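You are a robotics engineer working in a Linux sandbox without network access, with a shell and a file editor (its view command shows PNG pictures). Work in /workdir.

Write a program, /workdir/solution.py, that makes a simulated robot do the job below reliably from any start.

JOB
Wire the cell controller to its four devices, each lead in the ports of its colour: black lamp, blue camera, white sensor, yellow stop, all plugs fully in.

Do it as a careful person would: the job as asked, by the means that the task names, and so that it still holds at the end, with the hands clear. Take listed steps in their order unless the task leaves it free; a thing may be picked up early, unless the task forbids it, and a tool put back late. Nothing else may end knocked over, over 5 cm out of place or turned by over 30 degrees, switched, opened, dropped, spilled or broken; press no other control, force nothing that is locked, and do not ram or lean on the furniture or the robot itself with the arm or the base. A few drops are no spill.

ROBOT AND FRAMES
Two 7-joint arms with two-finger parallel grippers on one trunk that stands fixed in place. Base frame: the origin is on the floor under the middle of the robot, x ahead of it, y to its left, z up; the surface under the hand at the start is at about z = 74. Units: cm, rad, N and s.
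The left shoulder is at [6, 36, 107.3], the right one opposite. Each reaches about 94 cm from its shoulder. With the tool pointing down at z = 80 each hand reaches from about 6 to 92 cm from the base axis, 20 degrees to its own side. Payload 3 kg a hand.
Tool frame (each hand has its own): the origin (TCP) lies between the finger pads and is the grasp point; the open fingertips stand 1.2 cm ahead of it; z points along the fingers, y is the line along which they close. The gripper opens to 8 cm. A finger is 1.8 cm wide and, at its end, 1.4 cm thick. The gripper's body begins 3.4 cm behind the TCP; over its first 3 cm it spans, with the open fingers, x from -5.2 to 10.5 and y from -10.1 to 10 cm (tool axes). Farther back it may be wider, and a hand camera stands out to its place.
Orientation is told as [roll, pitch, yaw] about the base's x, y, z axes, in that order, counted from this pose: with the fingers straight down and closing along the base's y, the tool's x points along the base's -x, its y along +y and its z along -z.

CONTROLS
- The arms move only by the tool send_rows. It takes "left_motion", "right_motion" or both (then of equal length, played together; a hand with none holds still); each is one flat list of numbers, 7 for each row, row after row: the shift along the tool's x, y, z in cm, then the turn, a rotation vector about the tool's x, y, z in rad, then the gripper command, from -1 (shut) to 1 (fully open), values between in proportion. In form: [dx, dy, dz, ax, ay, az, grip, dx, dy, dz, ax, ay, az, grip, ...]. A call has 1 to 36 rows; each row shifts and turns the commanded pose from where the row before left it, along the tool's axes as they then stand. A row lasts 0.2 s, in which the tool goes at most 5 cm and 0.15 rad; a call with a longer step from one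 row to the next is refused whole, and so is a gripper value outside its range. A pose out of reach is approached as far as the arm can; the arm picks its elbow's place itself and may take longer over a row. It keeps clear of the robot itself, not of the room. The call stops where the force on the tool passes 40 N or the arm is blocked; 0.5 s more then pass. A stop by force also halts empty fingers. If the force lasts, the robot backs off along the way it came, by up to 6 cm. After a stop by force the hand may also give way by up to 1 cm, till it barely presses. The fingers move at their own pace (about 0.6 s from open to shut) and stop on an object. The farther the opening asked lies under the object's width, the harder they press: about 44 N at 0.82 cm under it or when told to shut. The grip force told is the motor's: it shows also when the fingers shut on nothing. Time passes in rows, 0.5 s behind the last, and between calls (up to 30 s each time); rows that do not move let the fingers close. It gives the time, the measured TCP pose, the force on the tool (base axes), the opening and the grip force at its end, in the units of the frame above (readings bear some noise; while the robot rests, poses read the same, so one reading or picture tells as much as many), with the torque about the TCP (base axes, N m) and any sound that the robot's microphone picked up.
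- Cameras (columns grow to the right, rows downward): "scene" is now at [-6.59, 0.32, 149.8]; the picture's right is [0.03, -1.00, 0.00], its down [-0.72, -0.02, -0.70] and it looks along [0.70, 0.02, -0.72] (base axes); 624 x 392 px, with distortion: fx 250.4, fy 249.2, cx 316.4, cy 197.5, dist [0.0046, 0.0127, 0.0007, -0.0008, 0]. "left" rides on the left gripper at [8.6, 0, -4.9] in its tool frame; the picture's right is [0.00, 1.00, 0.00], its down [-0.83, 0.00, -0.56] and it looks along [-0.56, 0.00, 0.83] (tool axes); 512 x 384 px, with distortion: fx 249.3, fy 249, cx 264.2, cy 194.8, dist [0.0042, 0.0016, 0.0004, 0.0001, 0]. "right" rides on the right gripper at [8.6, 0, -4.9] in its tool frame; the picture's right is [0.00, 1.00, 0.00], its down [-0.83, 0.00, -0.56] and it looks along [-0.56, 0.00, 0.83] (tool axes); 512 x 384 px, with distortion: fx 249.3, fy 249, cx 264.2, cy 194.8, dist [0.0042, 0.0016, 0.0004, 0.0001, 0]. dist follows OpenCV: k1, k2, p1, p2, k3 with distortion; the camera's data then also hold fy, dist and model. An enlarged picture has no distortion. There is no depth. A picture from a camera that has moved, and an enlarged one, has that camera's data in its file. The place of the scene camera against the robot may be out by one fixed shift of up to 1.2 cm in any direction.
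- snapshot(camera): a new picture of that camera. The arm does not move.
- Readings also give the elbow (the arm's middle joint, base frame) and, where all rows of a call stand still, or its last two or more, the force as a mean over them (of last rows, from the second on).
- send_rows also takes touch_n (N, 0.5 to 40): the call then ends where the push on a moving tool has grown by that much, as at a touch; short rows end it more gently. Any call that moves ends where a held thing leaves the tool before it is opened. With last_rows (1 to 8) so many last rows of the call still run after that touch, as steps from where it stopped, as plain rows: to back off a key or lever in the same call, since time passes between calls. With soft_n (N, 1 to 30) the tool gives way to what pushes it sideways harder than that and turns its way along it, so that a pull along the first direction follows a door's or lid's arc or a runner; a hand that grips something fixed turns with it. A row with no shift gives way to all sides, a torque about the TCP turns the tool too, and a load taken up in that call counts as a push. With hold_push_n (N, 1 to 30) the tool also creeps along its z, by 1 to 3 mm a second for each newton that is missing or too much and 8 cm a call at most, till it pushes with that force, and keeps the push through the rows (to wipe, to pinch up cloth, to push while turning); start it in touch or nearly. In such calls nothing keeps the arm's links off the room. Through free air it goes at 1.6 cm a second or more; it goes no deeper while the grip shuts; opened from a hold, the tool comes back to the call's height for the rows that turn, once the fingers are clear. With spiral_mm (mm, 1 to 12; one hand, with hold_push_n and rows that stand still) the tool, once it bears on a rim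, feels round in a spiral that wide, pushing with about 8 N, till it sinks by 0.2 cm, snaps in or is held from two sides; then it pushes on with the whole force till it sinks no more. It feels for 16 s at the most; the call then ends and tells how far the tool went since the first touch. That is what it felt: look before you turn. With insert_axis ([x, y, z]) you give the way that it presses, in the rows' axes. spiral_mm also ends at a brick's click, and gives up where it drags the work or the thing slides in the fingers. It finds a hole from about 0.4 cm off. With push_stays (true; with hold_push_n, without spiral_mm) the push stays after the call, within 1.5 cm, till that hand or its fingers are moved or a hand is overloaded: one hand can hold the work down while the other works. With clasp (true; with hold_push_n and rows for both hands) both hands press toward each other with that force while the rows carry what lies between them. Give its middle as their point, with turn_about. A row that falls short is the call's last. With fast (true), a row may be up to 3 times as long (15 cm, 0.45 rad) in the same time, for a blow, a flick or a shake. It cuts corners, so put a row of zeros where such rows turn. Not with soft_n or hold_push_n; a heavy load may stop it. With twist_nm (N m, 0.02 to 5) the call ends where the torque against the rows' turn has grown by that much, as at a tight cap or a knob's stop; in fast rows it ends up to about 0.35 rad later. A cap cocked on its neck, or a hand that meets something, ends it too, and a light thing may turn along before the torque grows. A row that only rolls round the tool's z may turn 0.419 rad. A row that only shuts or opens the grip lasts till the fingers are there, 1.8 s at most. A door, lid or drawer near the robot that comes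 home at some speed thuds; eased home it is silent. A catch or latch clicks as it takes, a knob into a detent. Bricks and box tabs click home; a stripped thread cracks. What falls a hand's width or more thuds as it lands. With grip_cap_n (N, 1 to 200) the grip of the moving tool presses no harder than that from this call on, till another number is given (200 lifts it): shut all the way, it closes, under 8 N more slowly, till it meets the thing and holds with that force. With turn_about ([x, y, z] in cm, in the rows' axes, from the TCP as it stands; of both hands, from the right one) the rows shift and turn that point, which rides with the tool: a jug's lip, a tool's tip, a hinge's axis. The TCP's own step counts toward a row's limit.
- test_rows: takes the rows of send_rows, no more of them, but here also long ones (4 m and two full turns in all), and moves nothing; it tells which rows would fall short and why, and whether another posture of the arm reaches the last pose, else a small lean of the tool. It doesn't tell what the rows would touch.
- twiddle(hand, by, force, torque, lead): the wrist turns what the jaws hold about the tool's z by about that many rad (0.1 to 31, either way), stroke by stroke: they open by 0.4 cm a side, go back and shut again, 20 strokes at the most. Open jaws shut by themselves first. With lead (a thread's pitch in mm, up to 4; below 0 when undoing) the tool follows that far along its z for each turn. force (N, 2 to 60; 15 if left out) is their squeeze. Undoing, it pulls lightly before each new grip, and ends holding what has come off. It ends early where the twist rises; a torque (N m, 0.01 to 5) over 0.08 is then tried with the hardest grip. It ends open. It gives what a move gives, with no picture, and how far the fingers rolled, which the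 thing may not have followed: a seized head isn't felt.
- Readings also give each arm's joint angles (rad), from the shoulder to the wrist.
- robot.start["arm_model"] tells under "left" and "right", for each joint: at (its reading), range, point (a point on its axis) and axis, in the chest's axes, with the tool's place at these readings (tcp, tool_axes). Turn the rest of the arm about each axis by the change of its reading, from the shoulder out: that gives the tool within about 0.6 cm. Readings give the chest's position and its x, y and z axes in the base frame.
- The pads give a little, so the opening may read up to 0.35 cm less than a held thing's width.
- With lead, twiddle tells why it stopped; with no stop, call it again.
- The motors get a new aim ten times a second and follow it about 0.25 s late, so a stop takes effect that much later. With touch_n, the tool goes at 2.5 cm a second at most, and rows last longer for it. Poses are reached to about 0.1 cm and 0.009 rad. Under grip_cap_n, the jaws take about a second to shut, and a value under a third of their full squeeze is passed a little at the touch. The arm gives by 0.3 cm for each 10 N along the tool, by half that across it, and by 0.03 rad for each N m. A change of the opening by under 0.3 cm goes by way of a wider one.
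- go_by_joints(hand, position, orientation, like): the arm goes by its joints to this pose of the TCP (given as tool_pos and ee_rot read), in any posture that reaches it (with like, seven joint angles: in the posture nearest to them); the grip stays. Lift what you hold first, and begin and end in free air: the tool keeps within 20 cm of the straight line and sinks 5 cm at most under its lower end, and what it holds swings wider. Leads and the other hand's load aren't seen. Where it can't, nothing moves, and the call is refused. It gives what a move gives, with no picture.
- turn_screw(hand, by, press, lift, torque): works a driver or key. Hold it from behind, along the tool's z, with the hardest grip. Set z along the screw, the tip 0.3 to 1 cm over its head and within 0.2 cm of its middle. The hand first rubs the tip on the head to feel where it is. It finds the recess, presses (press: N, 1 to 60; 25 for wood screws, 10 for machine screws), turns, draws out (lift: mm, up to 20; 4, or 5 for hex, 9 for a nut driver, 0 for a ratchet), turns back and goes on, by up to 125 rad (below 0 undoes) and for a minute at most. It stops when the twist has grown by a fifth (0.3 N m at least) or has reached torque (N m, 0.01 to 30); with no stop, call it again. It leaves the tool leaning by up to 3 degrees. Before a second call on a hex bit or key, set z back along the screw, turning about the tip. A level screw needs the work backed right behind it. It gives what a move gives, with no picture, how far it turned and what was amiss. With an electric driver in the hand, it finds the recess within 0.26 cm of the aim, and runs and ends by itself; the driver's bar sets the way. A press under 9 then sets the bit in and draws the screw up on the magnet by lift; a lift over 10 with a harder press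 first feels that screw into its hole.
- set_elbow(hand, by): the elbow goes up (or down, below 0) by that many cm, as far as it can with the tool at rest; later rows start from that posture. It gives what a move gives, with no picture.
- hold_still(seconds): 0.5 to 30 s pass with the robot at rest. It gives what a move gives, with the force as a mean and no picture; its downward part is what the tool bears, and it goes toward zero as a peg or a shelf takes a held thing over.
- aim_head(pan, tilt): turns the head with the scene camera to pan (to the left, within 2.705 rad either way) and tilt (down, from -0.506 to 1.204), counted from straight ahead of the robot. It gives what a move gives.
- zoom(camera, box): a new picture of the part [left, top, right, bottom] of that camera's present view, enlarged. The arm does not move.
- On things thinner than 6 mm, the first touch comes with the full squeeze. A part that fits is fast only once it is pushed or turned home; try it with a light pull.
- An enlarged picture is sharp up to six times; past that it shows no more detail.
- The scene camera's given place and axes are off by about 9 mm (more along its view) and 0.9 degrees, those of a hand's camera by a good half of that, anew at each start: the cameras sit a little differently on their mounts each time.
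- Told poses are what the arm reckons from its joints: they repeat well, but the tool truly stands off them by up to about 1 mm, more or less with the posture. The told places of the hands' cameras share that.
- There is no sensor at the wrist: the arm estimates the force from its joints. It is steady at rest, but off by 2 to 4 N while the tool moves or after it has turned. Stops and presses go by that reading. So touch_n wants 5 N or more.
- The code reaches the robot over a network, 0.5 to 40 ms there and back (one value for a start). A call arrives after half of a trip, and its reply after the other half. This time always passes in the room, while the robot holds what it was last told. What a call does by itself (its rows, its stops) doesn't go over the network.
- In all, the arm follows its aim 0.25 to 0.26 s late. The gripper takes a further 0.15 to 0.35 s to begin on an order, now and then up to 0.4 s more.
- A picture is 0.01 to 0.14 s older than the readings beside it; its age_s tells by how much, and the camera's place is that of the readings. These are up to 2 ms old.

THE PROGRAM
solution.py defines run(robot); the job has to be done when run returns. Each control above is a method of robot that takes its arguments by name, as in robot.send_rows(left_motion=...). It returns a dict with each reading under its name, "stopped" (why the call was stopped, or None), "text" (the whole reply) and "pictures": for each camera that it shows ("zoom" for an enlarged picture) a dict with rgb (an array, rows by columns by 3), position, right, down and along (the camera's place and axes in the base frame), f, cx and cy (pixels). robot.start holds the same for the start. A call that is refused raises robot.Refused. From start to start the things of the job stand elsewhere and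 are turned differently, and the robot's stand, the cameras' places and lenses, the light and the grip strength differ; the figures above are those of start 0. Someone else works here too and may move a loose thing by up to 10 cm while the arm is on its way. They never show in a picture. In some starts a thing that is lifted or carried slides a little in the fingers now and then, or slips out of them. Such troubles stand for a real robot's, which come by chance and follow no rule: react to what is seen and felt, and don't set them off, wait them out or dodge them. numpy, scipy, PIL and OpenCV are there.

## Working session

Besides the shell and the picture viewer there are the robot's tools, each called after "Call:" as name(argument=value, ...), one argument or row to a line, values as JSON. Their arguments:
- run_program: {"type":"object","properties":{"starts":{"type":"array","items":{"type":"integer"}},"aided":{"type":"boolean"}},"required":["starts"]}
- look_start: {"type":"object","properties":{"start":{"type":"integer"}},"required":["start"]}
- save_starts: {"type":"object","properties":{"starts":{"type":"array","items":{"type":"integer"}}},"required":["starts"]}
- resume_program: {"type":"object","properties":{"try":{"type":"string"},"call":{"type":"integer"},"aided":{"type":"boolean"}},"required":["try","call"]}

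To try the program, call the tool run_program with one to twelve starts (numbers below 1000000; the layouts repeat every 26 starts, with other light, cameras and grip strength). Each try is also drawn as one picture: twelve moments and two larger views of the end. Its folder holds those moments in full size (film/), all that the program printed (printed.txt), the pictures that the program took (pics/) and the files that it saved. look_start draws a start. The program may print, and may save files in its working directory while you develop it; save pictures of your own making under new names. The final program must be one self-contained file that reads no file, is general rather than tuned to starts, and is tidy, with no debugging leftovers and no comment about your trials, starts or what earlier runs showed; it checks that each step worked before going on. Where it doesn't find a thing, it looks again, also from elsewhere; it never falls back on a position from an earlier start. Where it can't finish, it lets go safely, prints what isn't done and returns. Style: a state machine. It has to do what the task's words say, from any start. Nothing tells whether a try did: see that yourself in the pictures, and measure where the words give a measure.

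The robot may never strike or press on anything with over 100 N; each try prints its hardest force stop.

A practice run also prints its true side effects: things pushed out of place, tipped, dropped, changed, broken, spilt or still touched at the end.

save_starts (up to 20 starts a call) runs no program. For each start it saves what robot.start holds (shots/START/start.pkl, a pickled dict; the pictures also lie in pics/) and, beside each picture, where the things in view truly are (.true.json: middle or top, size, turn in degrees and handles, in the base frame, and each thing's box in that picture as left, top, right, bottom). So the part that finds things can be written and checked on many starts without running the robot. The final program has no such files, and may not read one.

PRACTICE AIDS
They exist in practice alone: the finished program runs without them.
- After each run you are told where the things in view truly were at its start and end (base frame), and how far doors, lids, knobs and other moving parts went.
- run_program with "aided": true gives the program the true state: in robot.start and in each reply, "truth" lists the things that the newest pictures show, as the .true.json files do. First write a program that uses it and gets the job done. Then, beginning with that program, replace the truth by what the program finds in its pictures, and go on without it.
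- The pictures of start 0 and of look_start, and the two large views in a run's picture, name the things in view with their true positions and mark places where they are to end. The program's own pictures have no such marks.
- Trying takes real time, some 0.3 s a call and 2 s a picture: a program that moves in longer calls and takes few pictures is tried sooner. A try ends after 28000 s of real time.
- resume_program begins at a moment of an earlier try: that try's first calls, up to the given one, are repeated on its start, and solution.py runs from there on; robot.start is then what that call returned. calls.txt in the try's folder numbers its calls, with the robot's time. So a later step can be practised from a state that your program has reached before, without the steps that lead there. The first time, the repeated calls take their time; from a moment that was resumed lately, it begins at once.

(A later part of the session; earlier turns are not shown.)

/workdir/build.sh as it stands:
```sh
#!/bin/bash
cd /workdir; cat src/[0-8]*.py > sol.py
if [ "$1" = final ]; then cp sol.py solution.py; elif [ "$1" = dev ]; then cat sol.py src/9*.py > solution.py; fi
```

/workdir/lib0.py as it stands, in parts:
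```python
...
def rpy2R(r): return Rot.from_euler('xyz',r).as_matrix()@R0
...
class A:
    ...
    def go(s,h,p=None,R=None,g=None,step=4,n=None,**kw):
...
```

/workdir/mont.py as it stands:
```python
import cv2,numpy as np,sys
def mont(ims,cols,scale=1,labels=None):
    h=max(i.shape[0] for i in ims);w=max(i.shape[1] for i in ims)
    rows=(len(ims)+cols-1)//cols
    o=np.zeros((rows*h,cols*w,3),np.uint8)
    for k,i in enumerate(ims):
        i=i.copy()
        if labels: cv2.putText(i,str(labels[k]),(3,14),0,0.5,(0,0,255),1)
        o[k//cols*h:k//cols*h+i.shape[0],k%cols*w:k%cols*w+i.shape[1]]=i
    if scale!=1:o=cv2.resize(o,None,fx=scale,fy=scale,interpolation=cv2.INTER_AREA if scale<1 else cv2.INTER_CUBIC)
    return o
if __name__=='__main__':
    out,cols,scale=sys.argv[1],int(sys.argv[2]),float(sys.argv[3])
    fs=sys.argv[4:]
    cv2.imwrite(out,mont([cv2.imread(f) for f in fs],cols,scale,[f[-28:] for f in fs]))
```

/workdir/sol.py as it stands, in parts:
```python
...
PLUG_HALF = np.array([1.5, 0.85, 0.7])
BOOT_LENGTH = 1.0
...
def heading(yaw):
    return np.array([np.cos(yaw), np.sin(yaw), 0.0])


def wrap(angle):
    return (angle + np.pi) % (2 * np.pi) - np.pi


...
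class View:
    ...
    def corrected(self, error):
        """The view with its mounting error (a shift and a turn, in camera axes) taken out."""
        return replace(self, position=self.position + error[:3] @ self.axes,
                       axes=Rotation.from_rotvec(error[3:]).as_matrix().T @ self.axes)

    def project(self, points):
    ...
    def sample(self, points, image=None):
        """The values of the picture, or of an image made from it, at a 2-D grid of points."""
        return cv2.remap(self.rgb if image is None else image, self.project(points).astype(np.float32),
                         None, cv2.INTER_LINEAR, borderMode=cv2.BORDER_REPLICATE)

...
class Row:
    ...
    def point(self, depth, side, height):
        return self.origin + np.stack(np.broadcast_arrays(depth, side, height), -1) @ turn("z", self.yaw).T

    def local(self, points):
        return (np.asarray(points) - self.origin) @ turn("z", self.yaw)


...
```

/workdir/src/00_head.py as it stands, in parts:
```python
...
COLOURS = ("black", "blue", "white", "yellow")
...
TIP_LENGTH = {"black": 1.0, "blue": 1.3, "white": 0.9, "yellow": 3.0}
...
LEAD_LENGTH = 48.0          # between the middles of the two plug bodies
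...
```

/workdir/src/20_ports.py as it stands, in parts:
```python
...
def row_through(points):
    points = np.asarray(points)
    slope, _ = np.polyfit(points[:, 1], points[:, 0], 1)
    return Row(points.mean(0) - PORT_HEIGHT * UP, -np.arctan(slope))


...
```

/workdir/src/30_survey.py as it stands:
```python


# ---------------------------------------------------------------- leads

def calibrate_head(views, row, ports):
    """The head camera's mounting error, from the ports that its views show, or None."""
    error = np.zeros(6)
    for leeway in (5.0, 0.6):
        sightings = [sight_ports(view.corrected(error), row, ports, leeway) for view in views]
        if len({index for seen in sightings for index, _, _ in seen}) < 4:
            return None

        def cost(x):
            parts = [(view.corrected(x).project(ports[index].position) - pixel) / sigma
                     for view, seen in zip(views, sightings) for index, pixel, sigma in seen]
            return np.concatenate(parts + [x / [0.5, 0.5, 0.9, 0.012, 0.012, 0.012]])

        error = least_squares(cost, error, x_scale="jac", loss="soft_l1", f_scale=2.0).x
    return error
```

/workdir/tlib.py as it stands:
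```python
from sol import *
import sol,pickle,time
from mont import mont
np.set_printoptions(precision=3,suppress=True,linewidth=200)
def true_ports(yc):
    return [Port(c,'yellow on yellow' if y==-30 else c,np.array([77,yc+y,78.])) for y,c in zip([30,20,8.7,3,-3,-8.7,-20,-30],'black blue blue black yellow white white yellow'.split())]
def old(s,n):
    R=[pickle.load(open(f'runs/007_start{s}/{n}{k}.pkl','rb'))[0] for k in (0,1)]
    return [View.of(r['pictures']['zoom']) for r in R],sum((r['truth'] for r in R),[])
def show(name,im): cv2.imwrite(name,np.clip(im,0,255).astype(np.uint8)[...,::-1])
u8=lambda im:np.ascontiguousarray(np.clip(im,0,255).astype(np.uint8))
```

View /workdir/v/a.png

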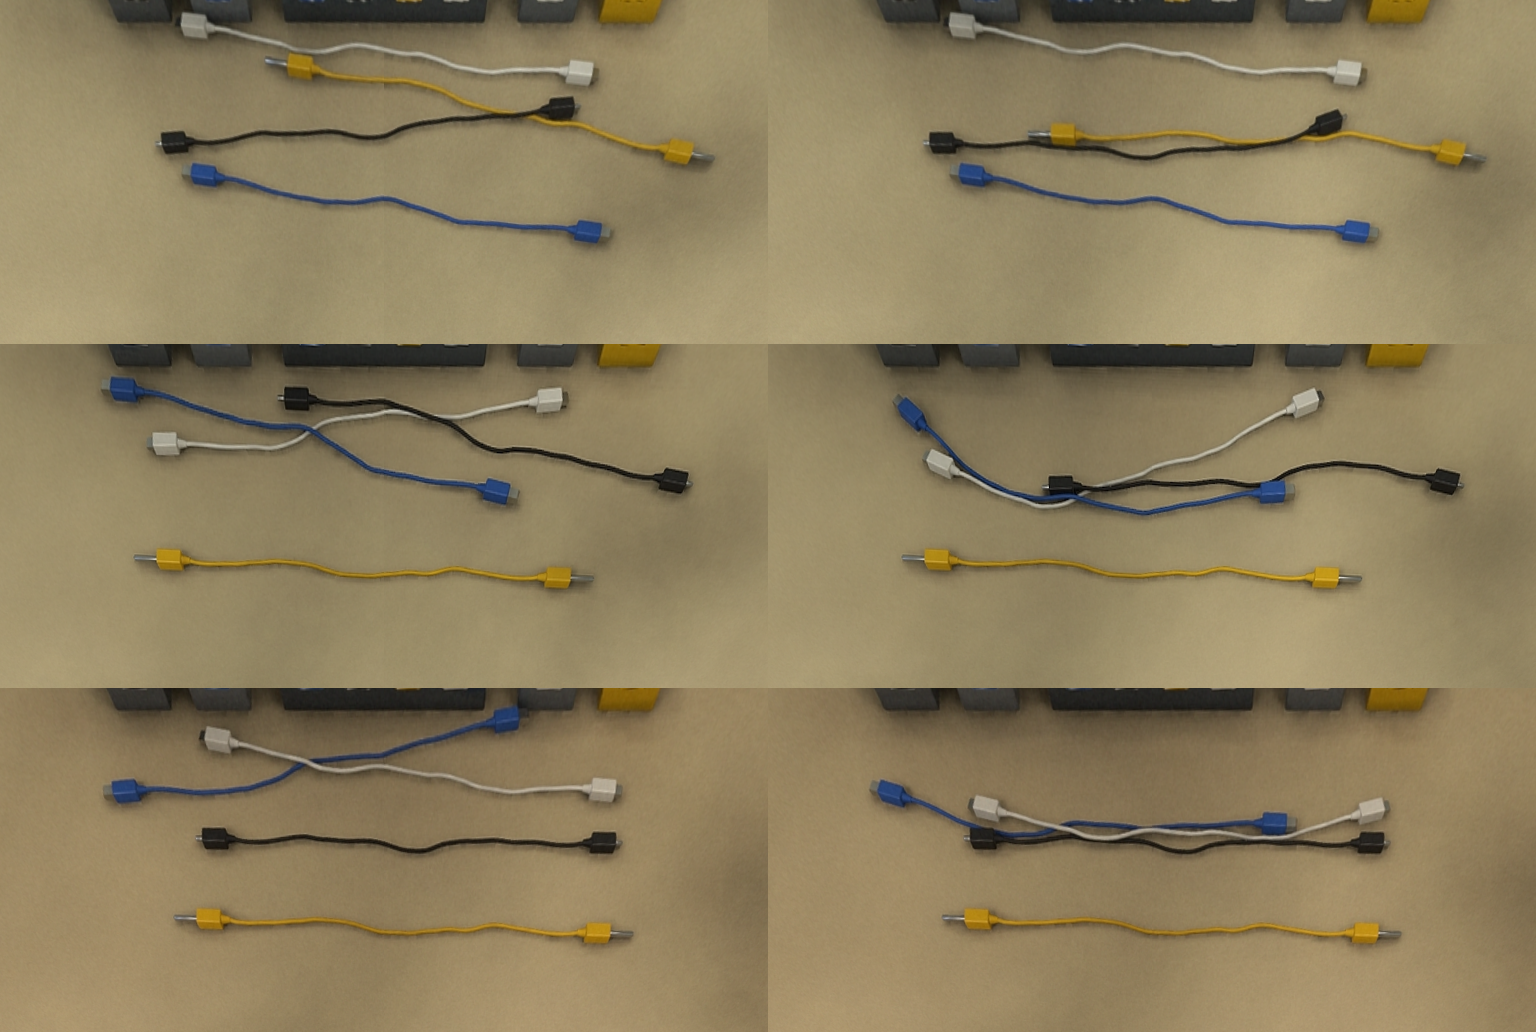

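```bash
cd /workdir && cat >> src/30_survey.py <<'E'


def ramp(value, low, high):
    return np.clip((value - low) / (high - low), 0, 1)


def colour_evidence(rgb, table_rgb):
    """For each lead colour, how much each pixel looks like it (0 to 1), judged against the table."""
    red, _, blue = np.moveaxis(np.log((rgb + 6) / (table_rgb + 6)), -1, 0).astype(np.float32)
    coolness = blue - red
    return {"blue": ramp(coolness, 0.5, 1.0) * ramp(blue, -0.9, -0.6),
            "yellow": ramp(coolness, -0.25, -0.9) * ramp(red, -1.1, -0.8),
            "white": ramp(coolness, 0.08, 0.24) * ramp(coolness, 0.9, 0.7) * ramp(red, -0.4, -0.15),
            "black": ramp(np.maximum(red, blue), -0.35, -0.75) * ramp(np.abs(coolness - 0.15), 0.9, 0.6)}


@dataclass
class Lead:
    """A lead as it lies: its line from the middle of one plug to that of the other."""
    colour: str
    line: np.ndarray
    ports: list          # for either end, the port that it is in, or None
    under: set           # colours of the leads that lie on it

    def from_end(self, end):
        return self.line[::-1] if end else self.line

    def yaws(self, end):
        """Along the line from that end: the way that points toward it, without jumps."""
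        way = -ndimage.gaussian_filter1d(np.gradient(self.from_end(end), axis=0), 1.0 / LINE_STEP, axis=0)
        return np.unwrap(np.arctan2(way[:, 1], way[:, 0]))

    @property
    def loose_ends(self):
        return [end for end, port in enumerate(self.ports) if port is None]


class TableMap:
    """The table in front of the devices as seen from above, put together from several views."""
    PIXEL = 0.2

    def __init__(self, views, row):
        self.row = row
        self.depth, self.side = np.meshgrid(np.arange(-WORK_DEPTH - 3, 0.6, self.PIXEL),
                                            np.arange(-WORK_SIDE - 7, WORK_SIDE + 7, self.PIXEL), indexing="ij")
        self.points = row.point(self.depth, self.side, 0.5)
        self.rgb = np.zeros(self.points.shape, np.float32)
        inside = np.zeros(self.depth.shape)
        for view in views:
            pixels = view.project(self.points)
            margin = np.minimum(pixels, np.array(view.rgb.shape[1::-1]) - 1 - pixels).min(-1)
            self.rgb[margin > inside] = view.sample(self.points)[margin > inside]
            inside = np.maximum(inside, margin)
        self.seen = inside > 0
        on_table = self.seen & (self.depth < -0.6)
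        plain = np.where(on_table[..., None], self.rgb, np.median(self.rgb[on_table], axis=0))
        evidence = colour_evidence(self.rgb, cv2.medianBlur(plain.astype(np.uint8), 51).astype(np.float32))
        self.evidence = {colour: value * (self.seen if colour in ("white", "blue") else on_table)
                         for colour, value in evidence.items()}

    def plugs(self, colour, count):
        """The cells of up to that many plug bodies, the plainest first."""
        disc = cv2.getStructuringElement(cv2.MORPH_ELLIPSE, (15, 15)).astype(np.float32)
        cover = cv2.GaussianBlur(cv2.filter2D(self.evidence[colour], -1, disc / disc.sum()), (0, 0), 1.5)
        cells = []
        while len(cells) < count and cover.max() > 0.47:
            cells.append(np.unravel_index(cover.argmax(), cover.shape))
            cover[np.linalg.norm(self.points - self.points[cells[-1]], axis=-1) < 2.5] = 0
        return cells

    def cable_at(self, port):
        """The cell where a cable of its colour comes out from in front of the port, or None."""
        near = (np.abs(self.side - self.row.local(port.position)[1]) < 3) & (np.abs(self.depth + 2) < 0.7)
        strip = cv2.blur(self.evidence[port.colour], (1, 7)) * near
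        return np.unravel_index(strip.argmax(), strip.shape) if strip.max() > 0.5 else None

    def trace(self, colour, first, last):
        """The cells of the cheapest way between two cells along that colour, or under other leads."""
        own = cv2.GaussianBlur(self.evidence[colour], (0, 0), 1.0)
        cost = (1 / (own + 0.15 * np.max(list(self.evidence.values()), axis=0) + 0.02)).ravel()
        index = np.arange(own.size).reshape(own.shape)
        steps = [(index[:, :-1], index[:, 1:], 1.0), (index[:-1], index[1:], 1.0),
                 (index[:-1, :-1], index[1:, 1:], 1.4), (index[:-1, 1:], index[1:, :-1], 1.4)]
        here, there, length = (np.concatenate([np.broadcast_to(step[k], step[0].shape).ravel() for step in steps])
                               for k in range(3))
        graph = coo_matrix((length * (cost[here] + cost[there]), (here, there)), shape=(own.size,) * 2)
        _, before = dijkstra(graph.tocsr(), directed=False, indices=index[last], return_predecessors=True)
        way = [index[first]]
        while before[way[-1]] >= 0:
            way.append(before[way[-1]])
        return np.unravel_index(way, own.shape)

    def lead(self, colour, filled):
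        """The lead of that colour, given the ports that it is in, or None where it isn't seen whole."""
        ends = [self.cable_at(port) for port in filled] + self.plugs(colour, 2 - len(filled))
        if len(ends) < 2:
            return None
        cells = self.trace(colour, *ends)
        points = self.points[cells]
        points[1:-1] = ndimage.gaussian_filter1d(points, 2.0, axis=0, mode="nearest")[1:-1]
        run = np.concatenate([[0], np.cumsum(np.linalg.norm(np.diff(points, axis=0), axis=1))])
        if not 0.5 * LEAD_LENGTH < run[-1] < 1.3 * LEAD_LENGTH or self.evidence[colour][cells].mean() < 0.4:
            return None
        stations = np.linspace(0, run[-1], int(round(run[-1] / LINE_STEP)) + 1)
        line = np.stack([np.interp(stations, run, values) for values in points.T], -1)
        hidden = self.evidence[colour][cells] < 0.25
        under = {other for other in COLOURS if other != colour and (self.evidence[other][cells][hidden] > 0.5).any()}
        return Lead(colour, line, list(filled) + [None] * (2 - len(filled)), under)
E
cat >> src/00_head.py <<'E'

# The part of the table that is used: how far in front of the devices, and to either side of their middle.
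WORK_DEPTH = 44.0
WORK_SIDE = 41.0
LINE_STEP = 0.5
E
./build.sh; cat >> tlib.py <<'E'
COL={'black':(255,0,255),'blue':(0,255,255),'white':(255,0,0),'yellow':(0,160,0)}
def draw(m,leads,k=1.6):
    im=u8(cv2.resize(m.rgb[::-1,::-1],None,fx=k,fy=k))
    def P(p):
        d,s,_=m.row.local(p);return (int(round(((m.side.max()-s)/m.PIXEL+.5)*k-.5)),int(round(((m.depth.max()-d)/m.PIXEL+.5)*k-.5)))
    for l in leads:
        if l is None:continue
        for p in l.line[::2]:cv2.circle(im,P(p),0,COL[l.colour],1)
        for e in l.loose_ends:
            p=l.from_end(e)[0];cv2.line(im,P(p),P(p+4*heading(l.yaws(e)[0])),COL[l.colour],1)
    return im
E
cat > t1.py <<'E'
from tlib import *
ims=[]
for s,yc in((1,0),(2,0),(3,5)):
    ports=true_ports(yc);row=row_through([p.position for p in ports])
    for n in('sa','sb'):
        V,T=old(s,n);e=calibrate_head(V,row,ports)
        V=[v.corrected(e) for v in V];t=time.time();m=TableMap(V,row)
        L=[m.lead(c,[]) for c in COLOURS];print(s,n,round(time.time()-t,2))
        for l in L:
            if l is None:print('none');continue
            o=[]
            for e in(0,1):
                p=l.from_end(e)[0];y=l.yaws(e)[0]
                tr=min([t for t in T if t['name']==l.colour+' plug'],key=lambda t:np.linalg.norm(t['centre']-p));ty=np.radians(tr['yaw']+90)
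                c=tr['centre']-heading(ty)*(TIP_LENGTH[l.colour]-1)/2
                o+=[*(p-c)[:2],wrap(y-ty)]
            print('  ',l.colour[:5].ljust(5),np.round(o,2),len(l.line)/2,l.under)
        ims.append(draw(m,L)[:280])
        ev=m.evidence;ims.append(u8(cv2.resize((ev['blue'][...,None]*[0,0,255]+ev['white'][...,None]*[255,255,255]+ev['yellow'][...,None]*[255,220,0]+ev['black'][...,None]*[255,0,0])[::-1,::-1],None,fx=1.6,fy=1.6))[:280])
show('v/a.png',mont(ims,2))
E
python3 t1.py
```

```text
1 sa 0.38
   black [ 0.3  -0.2   0.27  0.3  -0.1  -0.09] 49.0 set()
   blue  [ 0.18  0.15  0.08  0.32  0.05 -0.22] 49.0 set()
   white [ 0.11 -0.05 -0.08  1.39  0.05 -0.45] 49.5 set()
   yello [-0.02  0.03 -0.02  0.17 -0.22 -0.03] 48.5 {'black'}
1 sb 0.35
   black [ 0.1  -0.1  -0.19  0.3   0.    0.26] 49.0 set()
   blue  [ 0.18  0.15  0.08  0.32  0.05 -0.18] 49.0 set()
   white [ 0.31 -0.05  0.11  1.39  0.05 -0.52] 49.5 set()
   yello [ 0.08  0.13  0.11  0.22 -0.1  -0.14] 48.5 {'black'}
2 sa 0.33
   black [ 0.1   0.    0.11  0.2  -0.2  -0.31] 49.0 set()
   blue  [ 0.22 -0.05 -0.1   0.26  0.15  0.  ] 49.0 set()
   white [ 0.29 -0.05 -0.01  0.3   0.25 -0.01] 49.5 {'black', 'blue'}
   yello [ 0.15  0.1   0.05  0.25 -0.1  -0.03] 48.5 set()
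2 sb 0.32
   black [ 0.2   0.   -0.13  0.5   0.   -0.1 ] 49.0 {'blue'}
   blue  [ 0.31  0.05  0.14  0.3   0.01 -0.03] 49.5 set()
   white [ 0.48  0.25  0.09  0.28  0.05 -0.03] 50.0 {'black', 'blue'}
   yello [ 0.15  0.1   0.05  0.05 -0.1   0.03] 48.5 set()
3 sa 0.32
   black [ 0.1   0.1   0.21  0.2  -0.1  -0.04] 49.0 set()
   blue  [0.33 0.05 0.19 0.19 0.05 0.06] 49.0 {'white'}
   white [0.3  0.05 0.09 0.39 0.15 0.01] 49.0 set()
   yello [ 0.13 -0.1  -0.16  0.07  0.    0.03] 48.5 set()
3 sb 0.33
   black [ 0.1   0.1   0.21  0.2  -0.1  -0.04] 49.0 set()
   blue  [ 0.09  0.15  0.03  0.24  0.04 -0.12] 49.0 {'black', 'white'}
   white [ 0.29  0.25  0.12  0.19  0.05 -0.06] 49.5 set()
   yello [ 0.13 -0.1  -0.16  0.07  0.    0.03] 48.5 set()
```

View /workdir/v/a.png

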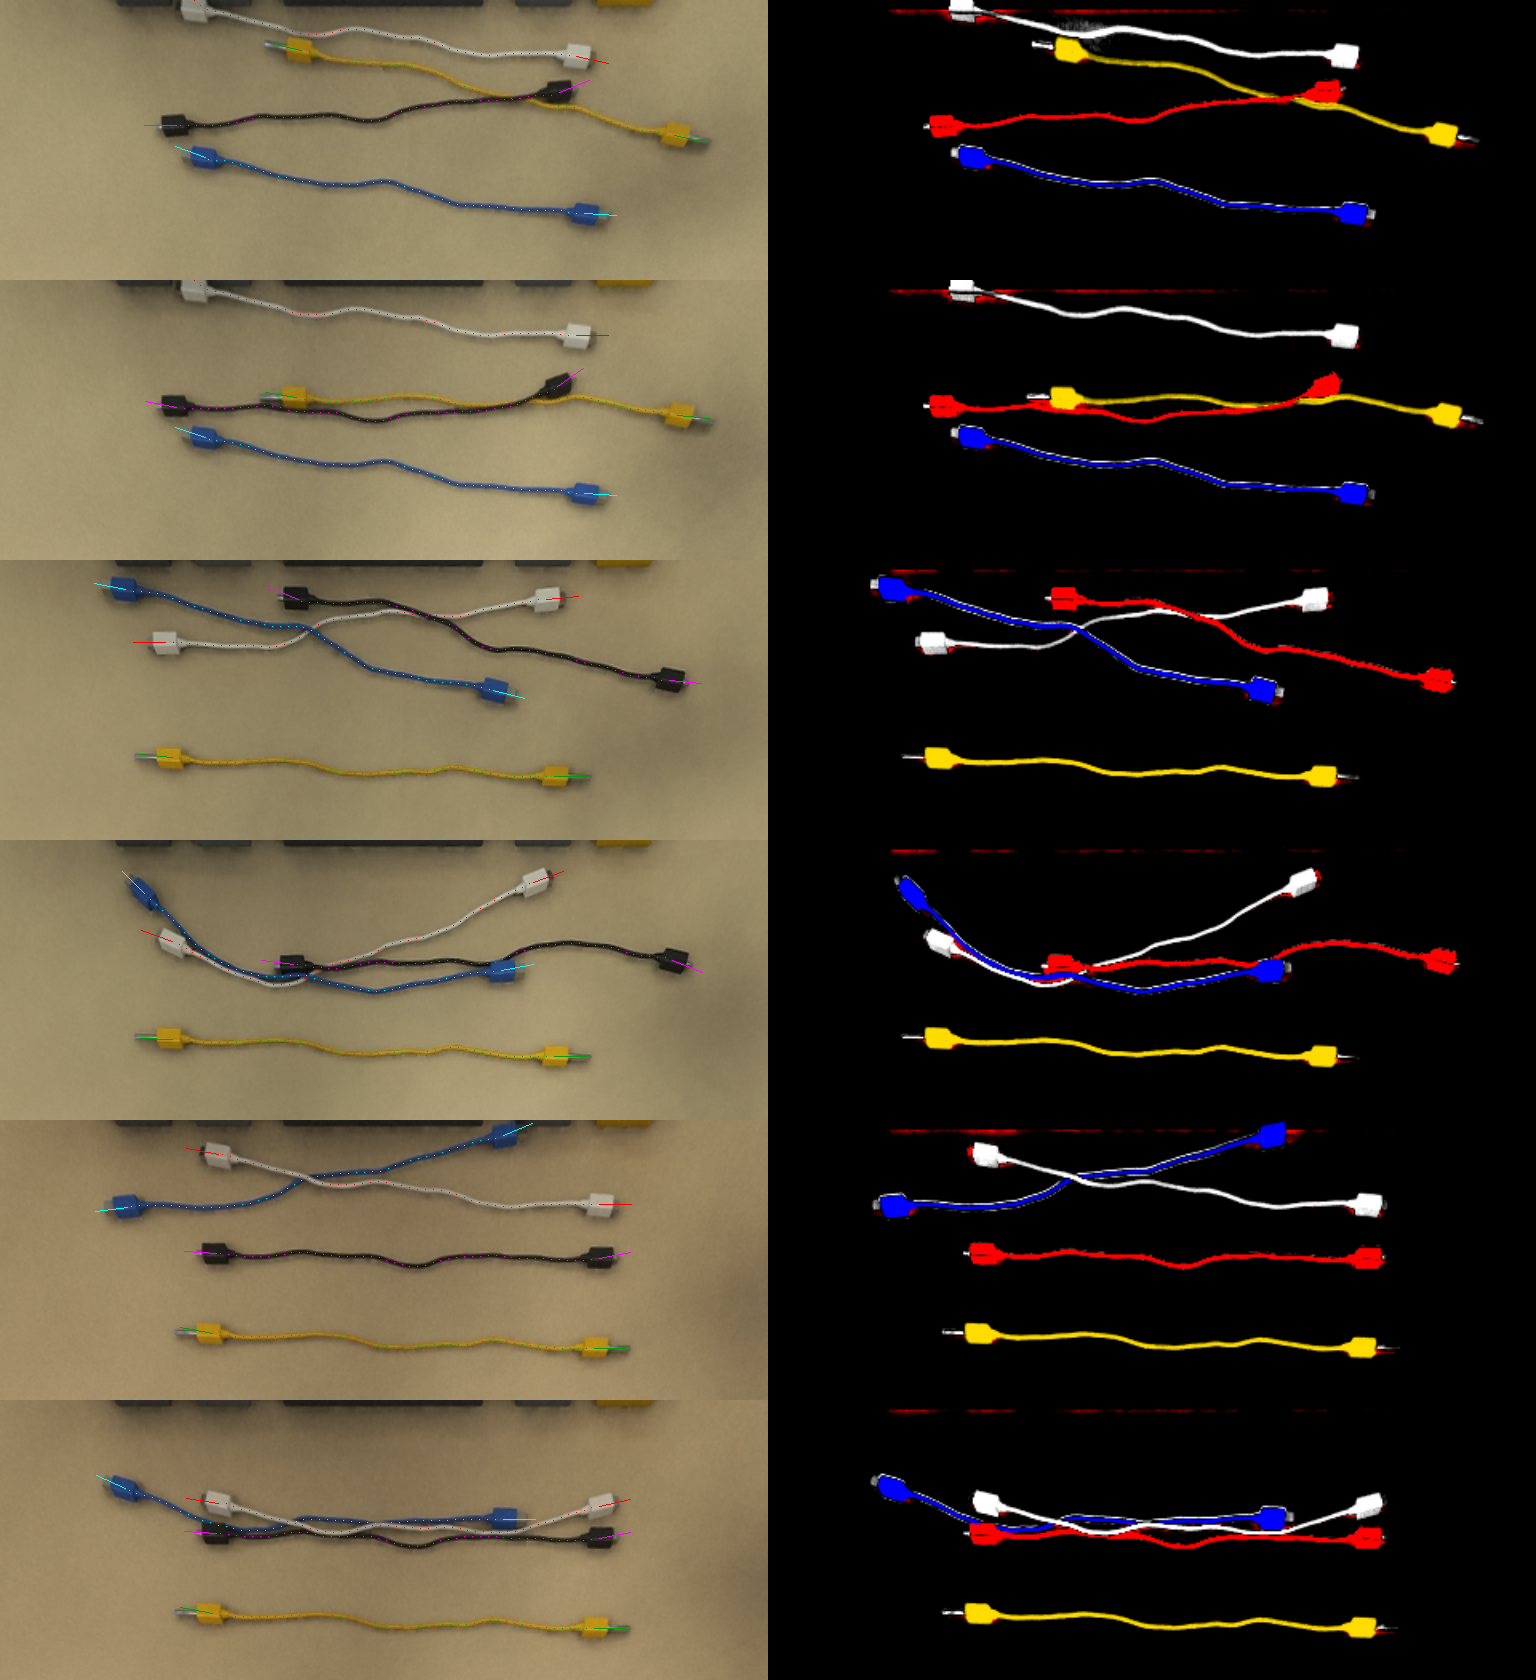

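```bash
cd /workdir && python3 - <<'E'
p='/workdir/src/30_survey.py';s=open(p).read()
s=s.replace('''    return {"blue": ramp(coolness, 0.5, 1.0) * ramp(blue, -0.9, -0.6),
''','''    beside = cv2.dilate(coolness, np.ones((3, 3), np.uint8))
    return {"blue": ramp(coolness, 0.5, 1.0) * ramp(blue, -0.9, -0.6),
''').replace("ramp(coolness, 0.9, 0.7) * ramp(red","ramp(beside, 0.9, 0.7) * ramp(red")
s=s.replace("np.arange(-WORK_DEPTH - 3, 0.6,","np.arange(-WORK_DEPTH - 3, 1.0,")
s=s.replace('''        plain = np.where(on_table[..., None], self.rgb, np.median(self.rgb[on_table], axis=0))
        evidence = colour_evidence(self.rgb, cv2.medianBlur(plain.astype(np.uint8), 51).astype(np.float32))
''','''        evidence = colour_evidence(self.rgb, table_colour(self.rgb, on_table, 15))
''')
s=s.replace('''@dataclass
class Lead:''','''def table_colour(rgb, on_table, blur):
    """The colour that the bare table has at each pixel, soft shadows included."""
    usual = np.median(rgb[on_table][::7], axis=0)
    bare = on_table & (sum(colour_evidence(rgb, usual).values()) < 0.5)
    bare = cv2.erode(bare.astype(np.float32), np.ones((5, 5), np.uint8))[..., None]
    return ((cv2.GaussianBlur(rgb * bare, (0, 0), blur) + 0.002 * usual)
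            / (cv2.GaussianBlur(bare, (0, 0), blur)[..., None] + 0.002))


@dataclass
class Lead:''')
s=s.replace("cv2.filter2D(self.evidence[colour], -1, disc / disc.sum()), (0, 0), 1.5)","cv2.filter2D(self.evidence[colour], -1, disc / disc.sum(),\n                                              borderType=cv2.BORDER_CONSTANT), (0, 0), 1.5)")
s=s.replace('''        hidden = self.evidence''','''        stiff = int((PLUG_HALF[0] + BOOT_LENGTH) / LINE_STEP) + 2
        for part in (line[:stiff], line[-stiff:]):
            part[:] = np.linspace(part[0], part[-1], stiff)
        hidden = self.evidence''')
open(p,'w').write(s)
E
./build.sh; python3 t1.py | head -15; ls runs/006_start0/pics | head -30 | tr '\n' ' '; ls runs/005_start0/pics | tr '\n' ' '; ls runs/004_start0/pics | tr '\n' ' '; python3 mont.py v/a.png 4 0.75 $(ls runs/006_start0/pics/*zoom*.png | head -4) $(ls runs/006_start8/pics/*zoom*.png | head -4) $(ls runs/004_start0/pics/*.png | tail -8)
```

```text
1 sa 0.3
   black [ 0.3  -0.2   0.05  0.3  -0.1  -0.09] 49.0 set()
   blue  [ 0.18  0.15  0.02  0.32  0.05 -0.03] 49.0 set()
   white [ 0.31 -0.05  0.06  0.39  0.05 -0.03] 49.0 set()
   yello [ 0.17 -0.22 -0.11 -0.02  0.03  0.07] 48.5 {'black'}
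1 sb 0.3
   black [ 0.1  -0.1  -0.07  0.3   0.    0.05] 49.0 set()
   blue  [ 0.18  0.15  0.02  0.32  0.05 -0.04] 49.0 set()
   white [ 0.31 -0.05  0.06  0.39  0.05 -0.02] 49.0 set()
   yello [ 0.08  0.13  0.09  0.22 -0.1  -0.13] 48.5 {'black'}
2 sa 0.31
   black [ 0.1   0.    0.07  0.2  -0.2  -0.09] 49.0 set()
   blue  [ 0.22 -0.05 -0.03  0.26  0.15  0.01] 49.0 set()
   white [ 0.29 -0.05  0.03  0.3   0.25 -0.01] 49.5 {'blue', 'black'}
   yello [ 0.15  0.1   0.05  0.25 -0.1  -0.1 ] 48.5 set()
000_left.json 000_left.png 000_right.json 000_right.png 000_scene.json 000_scene.png 050_zoom.json 050_zoom.png 051_zoom.json 051_zoom.png 000_left.json 000_left.png 000_right.json 000_right.png 000_scene.json 000_scene.png 010_zoom.json 010_zoom.png 011_zoom.json 011_zoom.png 022_zoom.json 022_zoom.png 023_zoom.json 023_zoom.png 024_zoom.json 024_zoom.png 035_zoom.json 035_zoom.png 036_zoom.json 036_zoom.png 000_left.json 000_left.png 000_right.json 000_right.png 000_scene.json 000_scene.png 003_left.json 003_left.png 006_left.json 006_left.png 008_left.json 008_left.png 009_zoom.json 009_zoom.png 011_zoom.json 011_zoom.png 013_zoom.json 013_zoom.png 016_left.json 016_left.png 017_zoom.json 017_zoom.png 019_right.json 019_right.png 020_zoom.json 020_zoom.png 022_left.json 022_left.png 023_zoom.json 023_zoom.png 026_right.json 026_right.png 027_zoom.json 027_zoom.png 
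```

View /workdir/v/a.png

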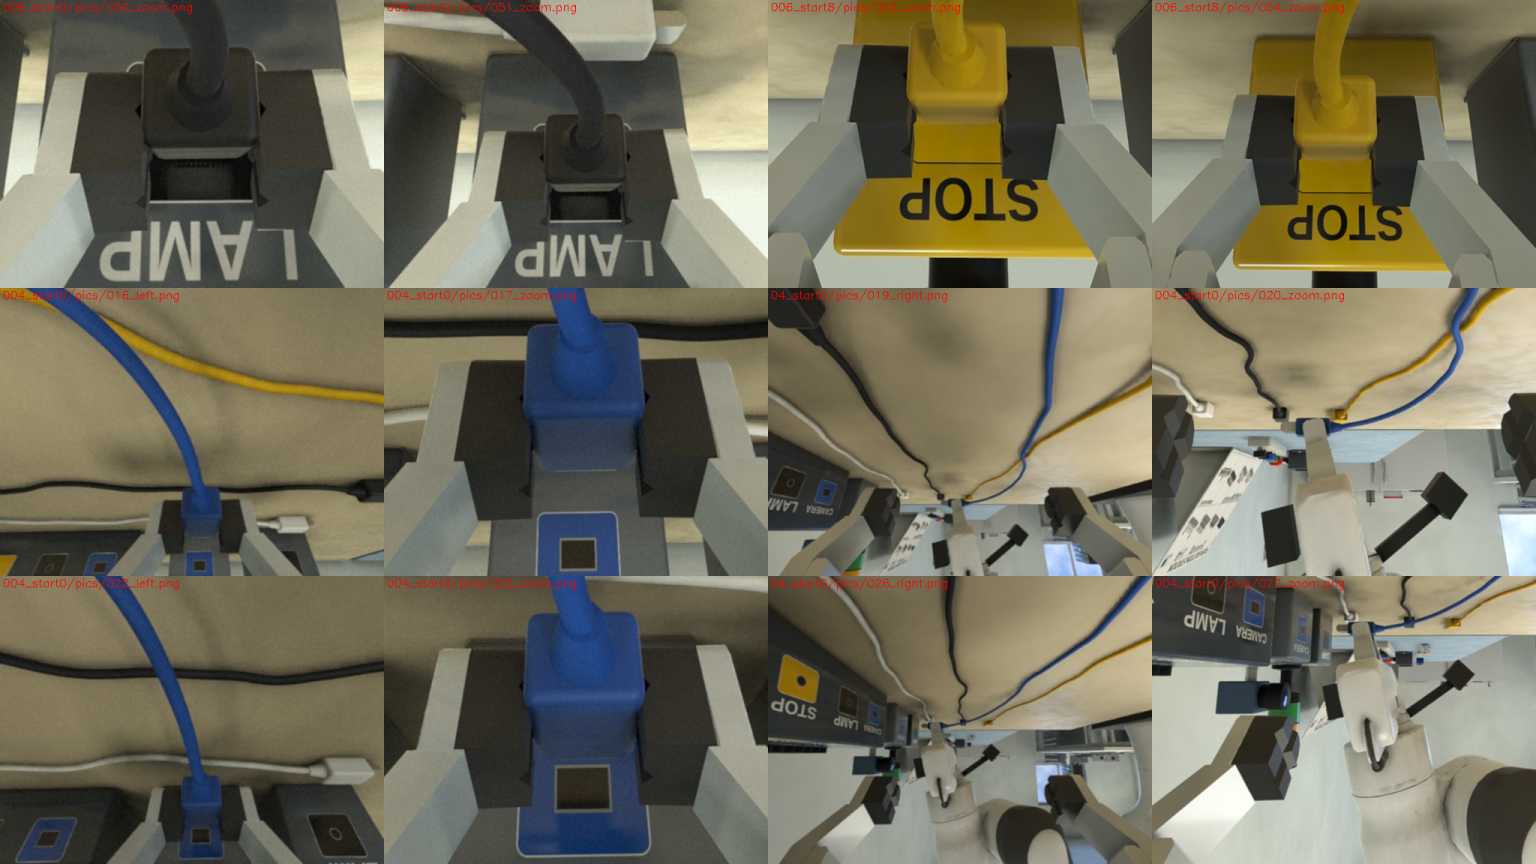

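```bash
cd /workdir && cat lib0.py > solution.py && cat >> solution.py <<'E'
def run(robot):
    a=A(robot)
    a.go('right',[50,-44,104],[0,-.2,0]);a.go('left',[50,44,104],[0,-.2,0])
    def test(ways,show=False):
        p,R=a.cmd['left'];cur=np.r_[p,0,-.2];rows=[]
        for w in ways:
            w=np.array(w,float);n=max(1,int(np.ceil(abs(w[3]-cur[3])/.8)))
            for i in range(1,n+1):
                q=cur+(w-cur)*i/n;Rn=rpy2R([0,q[4],q[3]])
                rows+=list(R.T@(q[:3]-p))+list(Rot.from_matrix(R.T@Rn).as_rotvec())+[0];p,R=q[:3],Rn
            cur=w
        t=time.time();r=robot.test_rows(left_motion=[float(x) for x in rows])
        if show:print({k:v for k,v in r.items()},time.time()-t)
        return r
    test([(45,30,84,1.57,-.4),(45,30,75.6,1.57,-.4)],True)
    test([(45,10,84,2.9,-.4),(45,10,75.6,2.9,-.4),(70,-40,80,0,-.4)],True)
    for x,y,yaw in[(38,5,1.57),(38,15,1.57),(38,38,1.57),(55,5,1.9),(38,30,2.2),(38,-20,-1.57),(50,-25,-2.3),(60,-20,-1.57),(38,-30,-1.57)]:
        print(x,y,yaw,test([(x,y,84,yaw,-.4),(x,y,75.6,yaw,-.4)])['text'][:130].replace('\n',' | '))
E
```

```text
(no output)
```

Call:
run_program(
  starts=[0],
  aided=true,
)

```text
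start 0: the program ran to its end; ended at 4 s after 13 calls; force stops 0; side effects: none; picture: runs/008_start0/film.png
truly, at the start (base frame, cm): yellow lead middle [52.5, 7.5, 74.3]; yellow plug middle [58.3, 31.8, 74.7], turned -14.0 degrees; yellow plug middle [46.3, -16.7, 74.7], turned 166.0 degrees; blue lead middle [57.7, -14.3, 74.3]; blue plug middle [56.5, 9.8, 74.7], turned 3.0 degrees; blue plug middle [59.3, -38.4, 74.7], turned -177.0 degrees; black lead middle [65.3, 5.3, 74.3]; black plug middle [65.1, 29.3, 74.7], turned 0.0 degrees; black plug middle [65.1, -18.6, 74.7], turned 180.0 degrees; white lead middle [72.6, 1.4, 74.3]; white plug middle [73.6, 25.4, 74.7], turned -2.0 degrees; white plug middle [72.1, -22.5, 74.7], turned 178.0 degrees; thumb nut middle [67.5, -56.5, 74.7], turned 90.0 degrees; palm cover middle [57.0, -57.9, 74.4], turned -2.0 degrees; thumb nut middle [73.7, -56.5, 74.7], turned 90.0 degrees
truly, at the end (base frame, cm): yellow lead middle [52.5, 7.5, 74.3]; yellow plug middle [58.3, 31.8, 74.7], turned -14.0 degrees; yellow plug middle [46.3, -16.7, 74.7], turned 166.0 degrees; blue lead middle [57.7, -14.3, 74.3]; blue plug middle [56.5, 9.8, 74.7], turned 3.0 degrees; blue plug middle [59.3, -38.4, 74.7], turned -177.0 degrees; black lead middle [65.3, 5.3, 74.3]; black plug middle [65.1, 29.3, 74.7], turned 0.0 degrees; black plug middle [65.1, -18.6, 74.7], turned 180.0 degrees; white lead middle [72.6, 1.4, 74.3]; white plug middle [73.6, 25.4, 74.7], turned -2.0 degrees; white plug middle [72.1, -22.5, 74.7], turned 178.0 degrees; palm cover middle [57.0, -57.9, 74.4], turned -2.0 degrees; thumb nut middle [67.5, -56.5, 74.7], turned 90.0 degrees; gripper palm middle [55.7, -70.0, 76.0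], turned -87.0 degrees; thumb nut middle [73.7, -56.5, 74.7], turned 90.0 degrees
7], [47.1, -13.5, 74.7], [57.5, 28.6, 74.7], [57.5, 28.6, 74.7]], 'top_z': 74.7}, {'name': 'yellow plug', 'centre': [58.3, 31.8, 74.7], 'size': [1.7, 1.4, 7.0], 'yaw': -14.0, 'tilt': 90, 'foot_top_z': [74.0, 75.4]}, {'name': 'yellow plug', 'centre': [46.3, -16.7, 74.7], 'size': [1.7, 1.4, 7.0], 'yaw': 166.0, 'tilt': 90, 'foot_top_z': [74.0, 75.4]}, {'name': 'blue lead', 'centre': [57.7, -14.3, 74.3], 'corners': [[56.6, 7.4, 74.7], [59.2, -35.9, 74.7], [59.2, -35.9, 74.7], [56.6, 7.4, 74.7]], 'top_z': 74.7}, {'name': 'blue plug', 'centre': [56.5, 9.8, 74.7], 'size': [1.7, 1.4, 5.3], 'yaw': 3.0, 'tilt': 90, 'foot_top_z': [74.0, 75.4]}, {'name': 'blue plug', 'centre': [59.3, -38.4, 74.7], 'size': [1.7, 1.4, 5.3], 'yaw': -177.0, 'tilt': 90, 'foot_top_z': [74.0, 75.4]}, {'name': 'black lead', 'centre': [65.3, 5.3, 74.3], 'corners': [[65.1, 27.0, 74.7], [65.1, -16.4, 74.7], [65.1, -16.4, 74.7], [65.1, 27.0, 74.7]], 'top_z': 74.7}, {'name': 'black plug', 'centre': [65.1, 29.3, 74.7], 'size': [1.7, 1.4, 5.0], 'yaw': 0.0, 'tilt': 90, 'foot_top_z': [74.0, 75.4]}, {'name': 'black plug', 'centre': [65.1, -18.6, 74.7], 'size': [1.7, 1.4, 5.0], 'yaw': 180.0, 'tilt': 90, 'foot_top_z': [74.0, 75.4]}, {'name': 'white lead', 'centre': [72.6, 1.4, 74.3], 'corners': [[72.1, -20.3, 74.7], [72.1, -20.3, 74.7], [73.5, 23.1, 74.7], [73.5, 23.1, 74.7]], 'top_z': 74.7}, {'name': 'white plug', 'centre': [73.6, 25.4, 74.7], 'size': [1.7, 1.4, 4.9], 'yaw': -2.0, 'tilt': 90, 'foot_top_z': [74.0, 75.4]}, {'name': 'white plug', 'centre': [72.1, -22.5, 74.7], 'size': [1.7, 1.4, 4.9], 'yaw': 178.0, 'tilt': 90, 'foot_top_z': [74.0, 75.4]}, {'name': 'palm cover', 'centre': [57.0, -57.9, 74.4], 'size': [11.6, 5.0, 0.8], 'yaw':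 -2.0, 'tilt': 0, 'foot_top_z': [74.0, 74.8]}, {'name': 'thumb nut', 'centre': [67.5, -56.5, 74.7], 'size': [2.6, 2.6, 1.5], 'yaw': 90.0, 'tilt': 0, 'foot_top_z': [74.0, 75.5]}, {'name': 'gripper palm', 'centre': [55.7, -70.0, 76.0], 'size': [11.6, 5.8, 4.1], 'yaw': -87.0, 'tilt': 0, 'foot_top_z': [74.0, 78.1]}, {'name': 'thumb nut', 'centre': [73.7, -56.5, 74.7], 'size': [2.6, 2.6, 1.5], 'yaw': 90.0, 'tilt': 0, 'foot_top_z': [74.0, 75.5]}], 'pictures': {}} 0.8547677993774414
38 5 1.57 every row is in reach
38 15 1.57 every row is in reach
38 38 1.57 every row is in reach
55 5 1.9 every row is in reach
38 30 2.2 every row is in reach
38 -20 -1.57 every row is in reach
50 -25 -2.3 every row is in reach
60 -20 -1.57 every row is in reach
38 -30 -1.57 every row is in reach
```

```bash
cd /workdir && sed "s/'truth'.*'pictures'//" runs/008_start0/printed.txt | sed -n 3,4p | cut -c1-1500; python3 mont.py v/a.png 2 1.4 shots/14/pics/000_left.png shots/14/pics/000_right.png shots/15/pics/000_left.png shots/15/pics/000_right.png
```

```text
{'stopped': None, 'text': 'every row is in reach', 'every row is in reach': '', : {}} 0.455186128616333
{'stopped': None, 'text': 'left hand would fall short: row 4, 5, 6, 7, 8, 9 (row 4: joint 2, 7 at its end (1 is at the shoulder); short by 6.1 cm and 0.454 rad; no clear posture reaches the last pose from here)', 'left hand would fall short': 'row 4, 5, 6, 7, 8, 9 (row 4: joint 2, 7 at its end (1 is at the shoulder); short by 6.1 cm and 0.454 rad; no clear posture reaches the last pose from here)', : {}} 0.8547677993774414
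```

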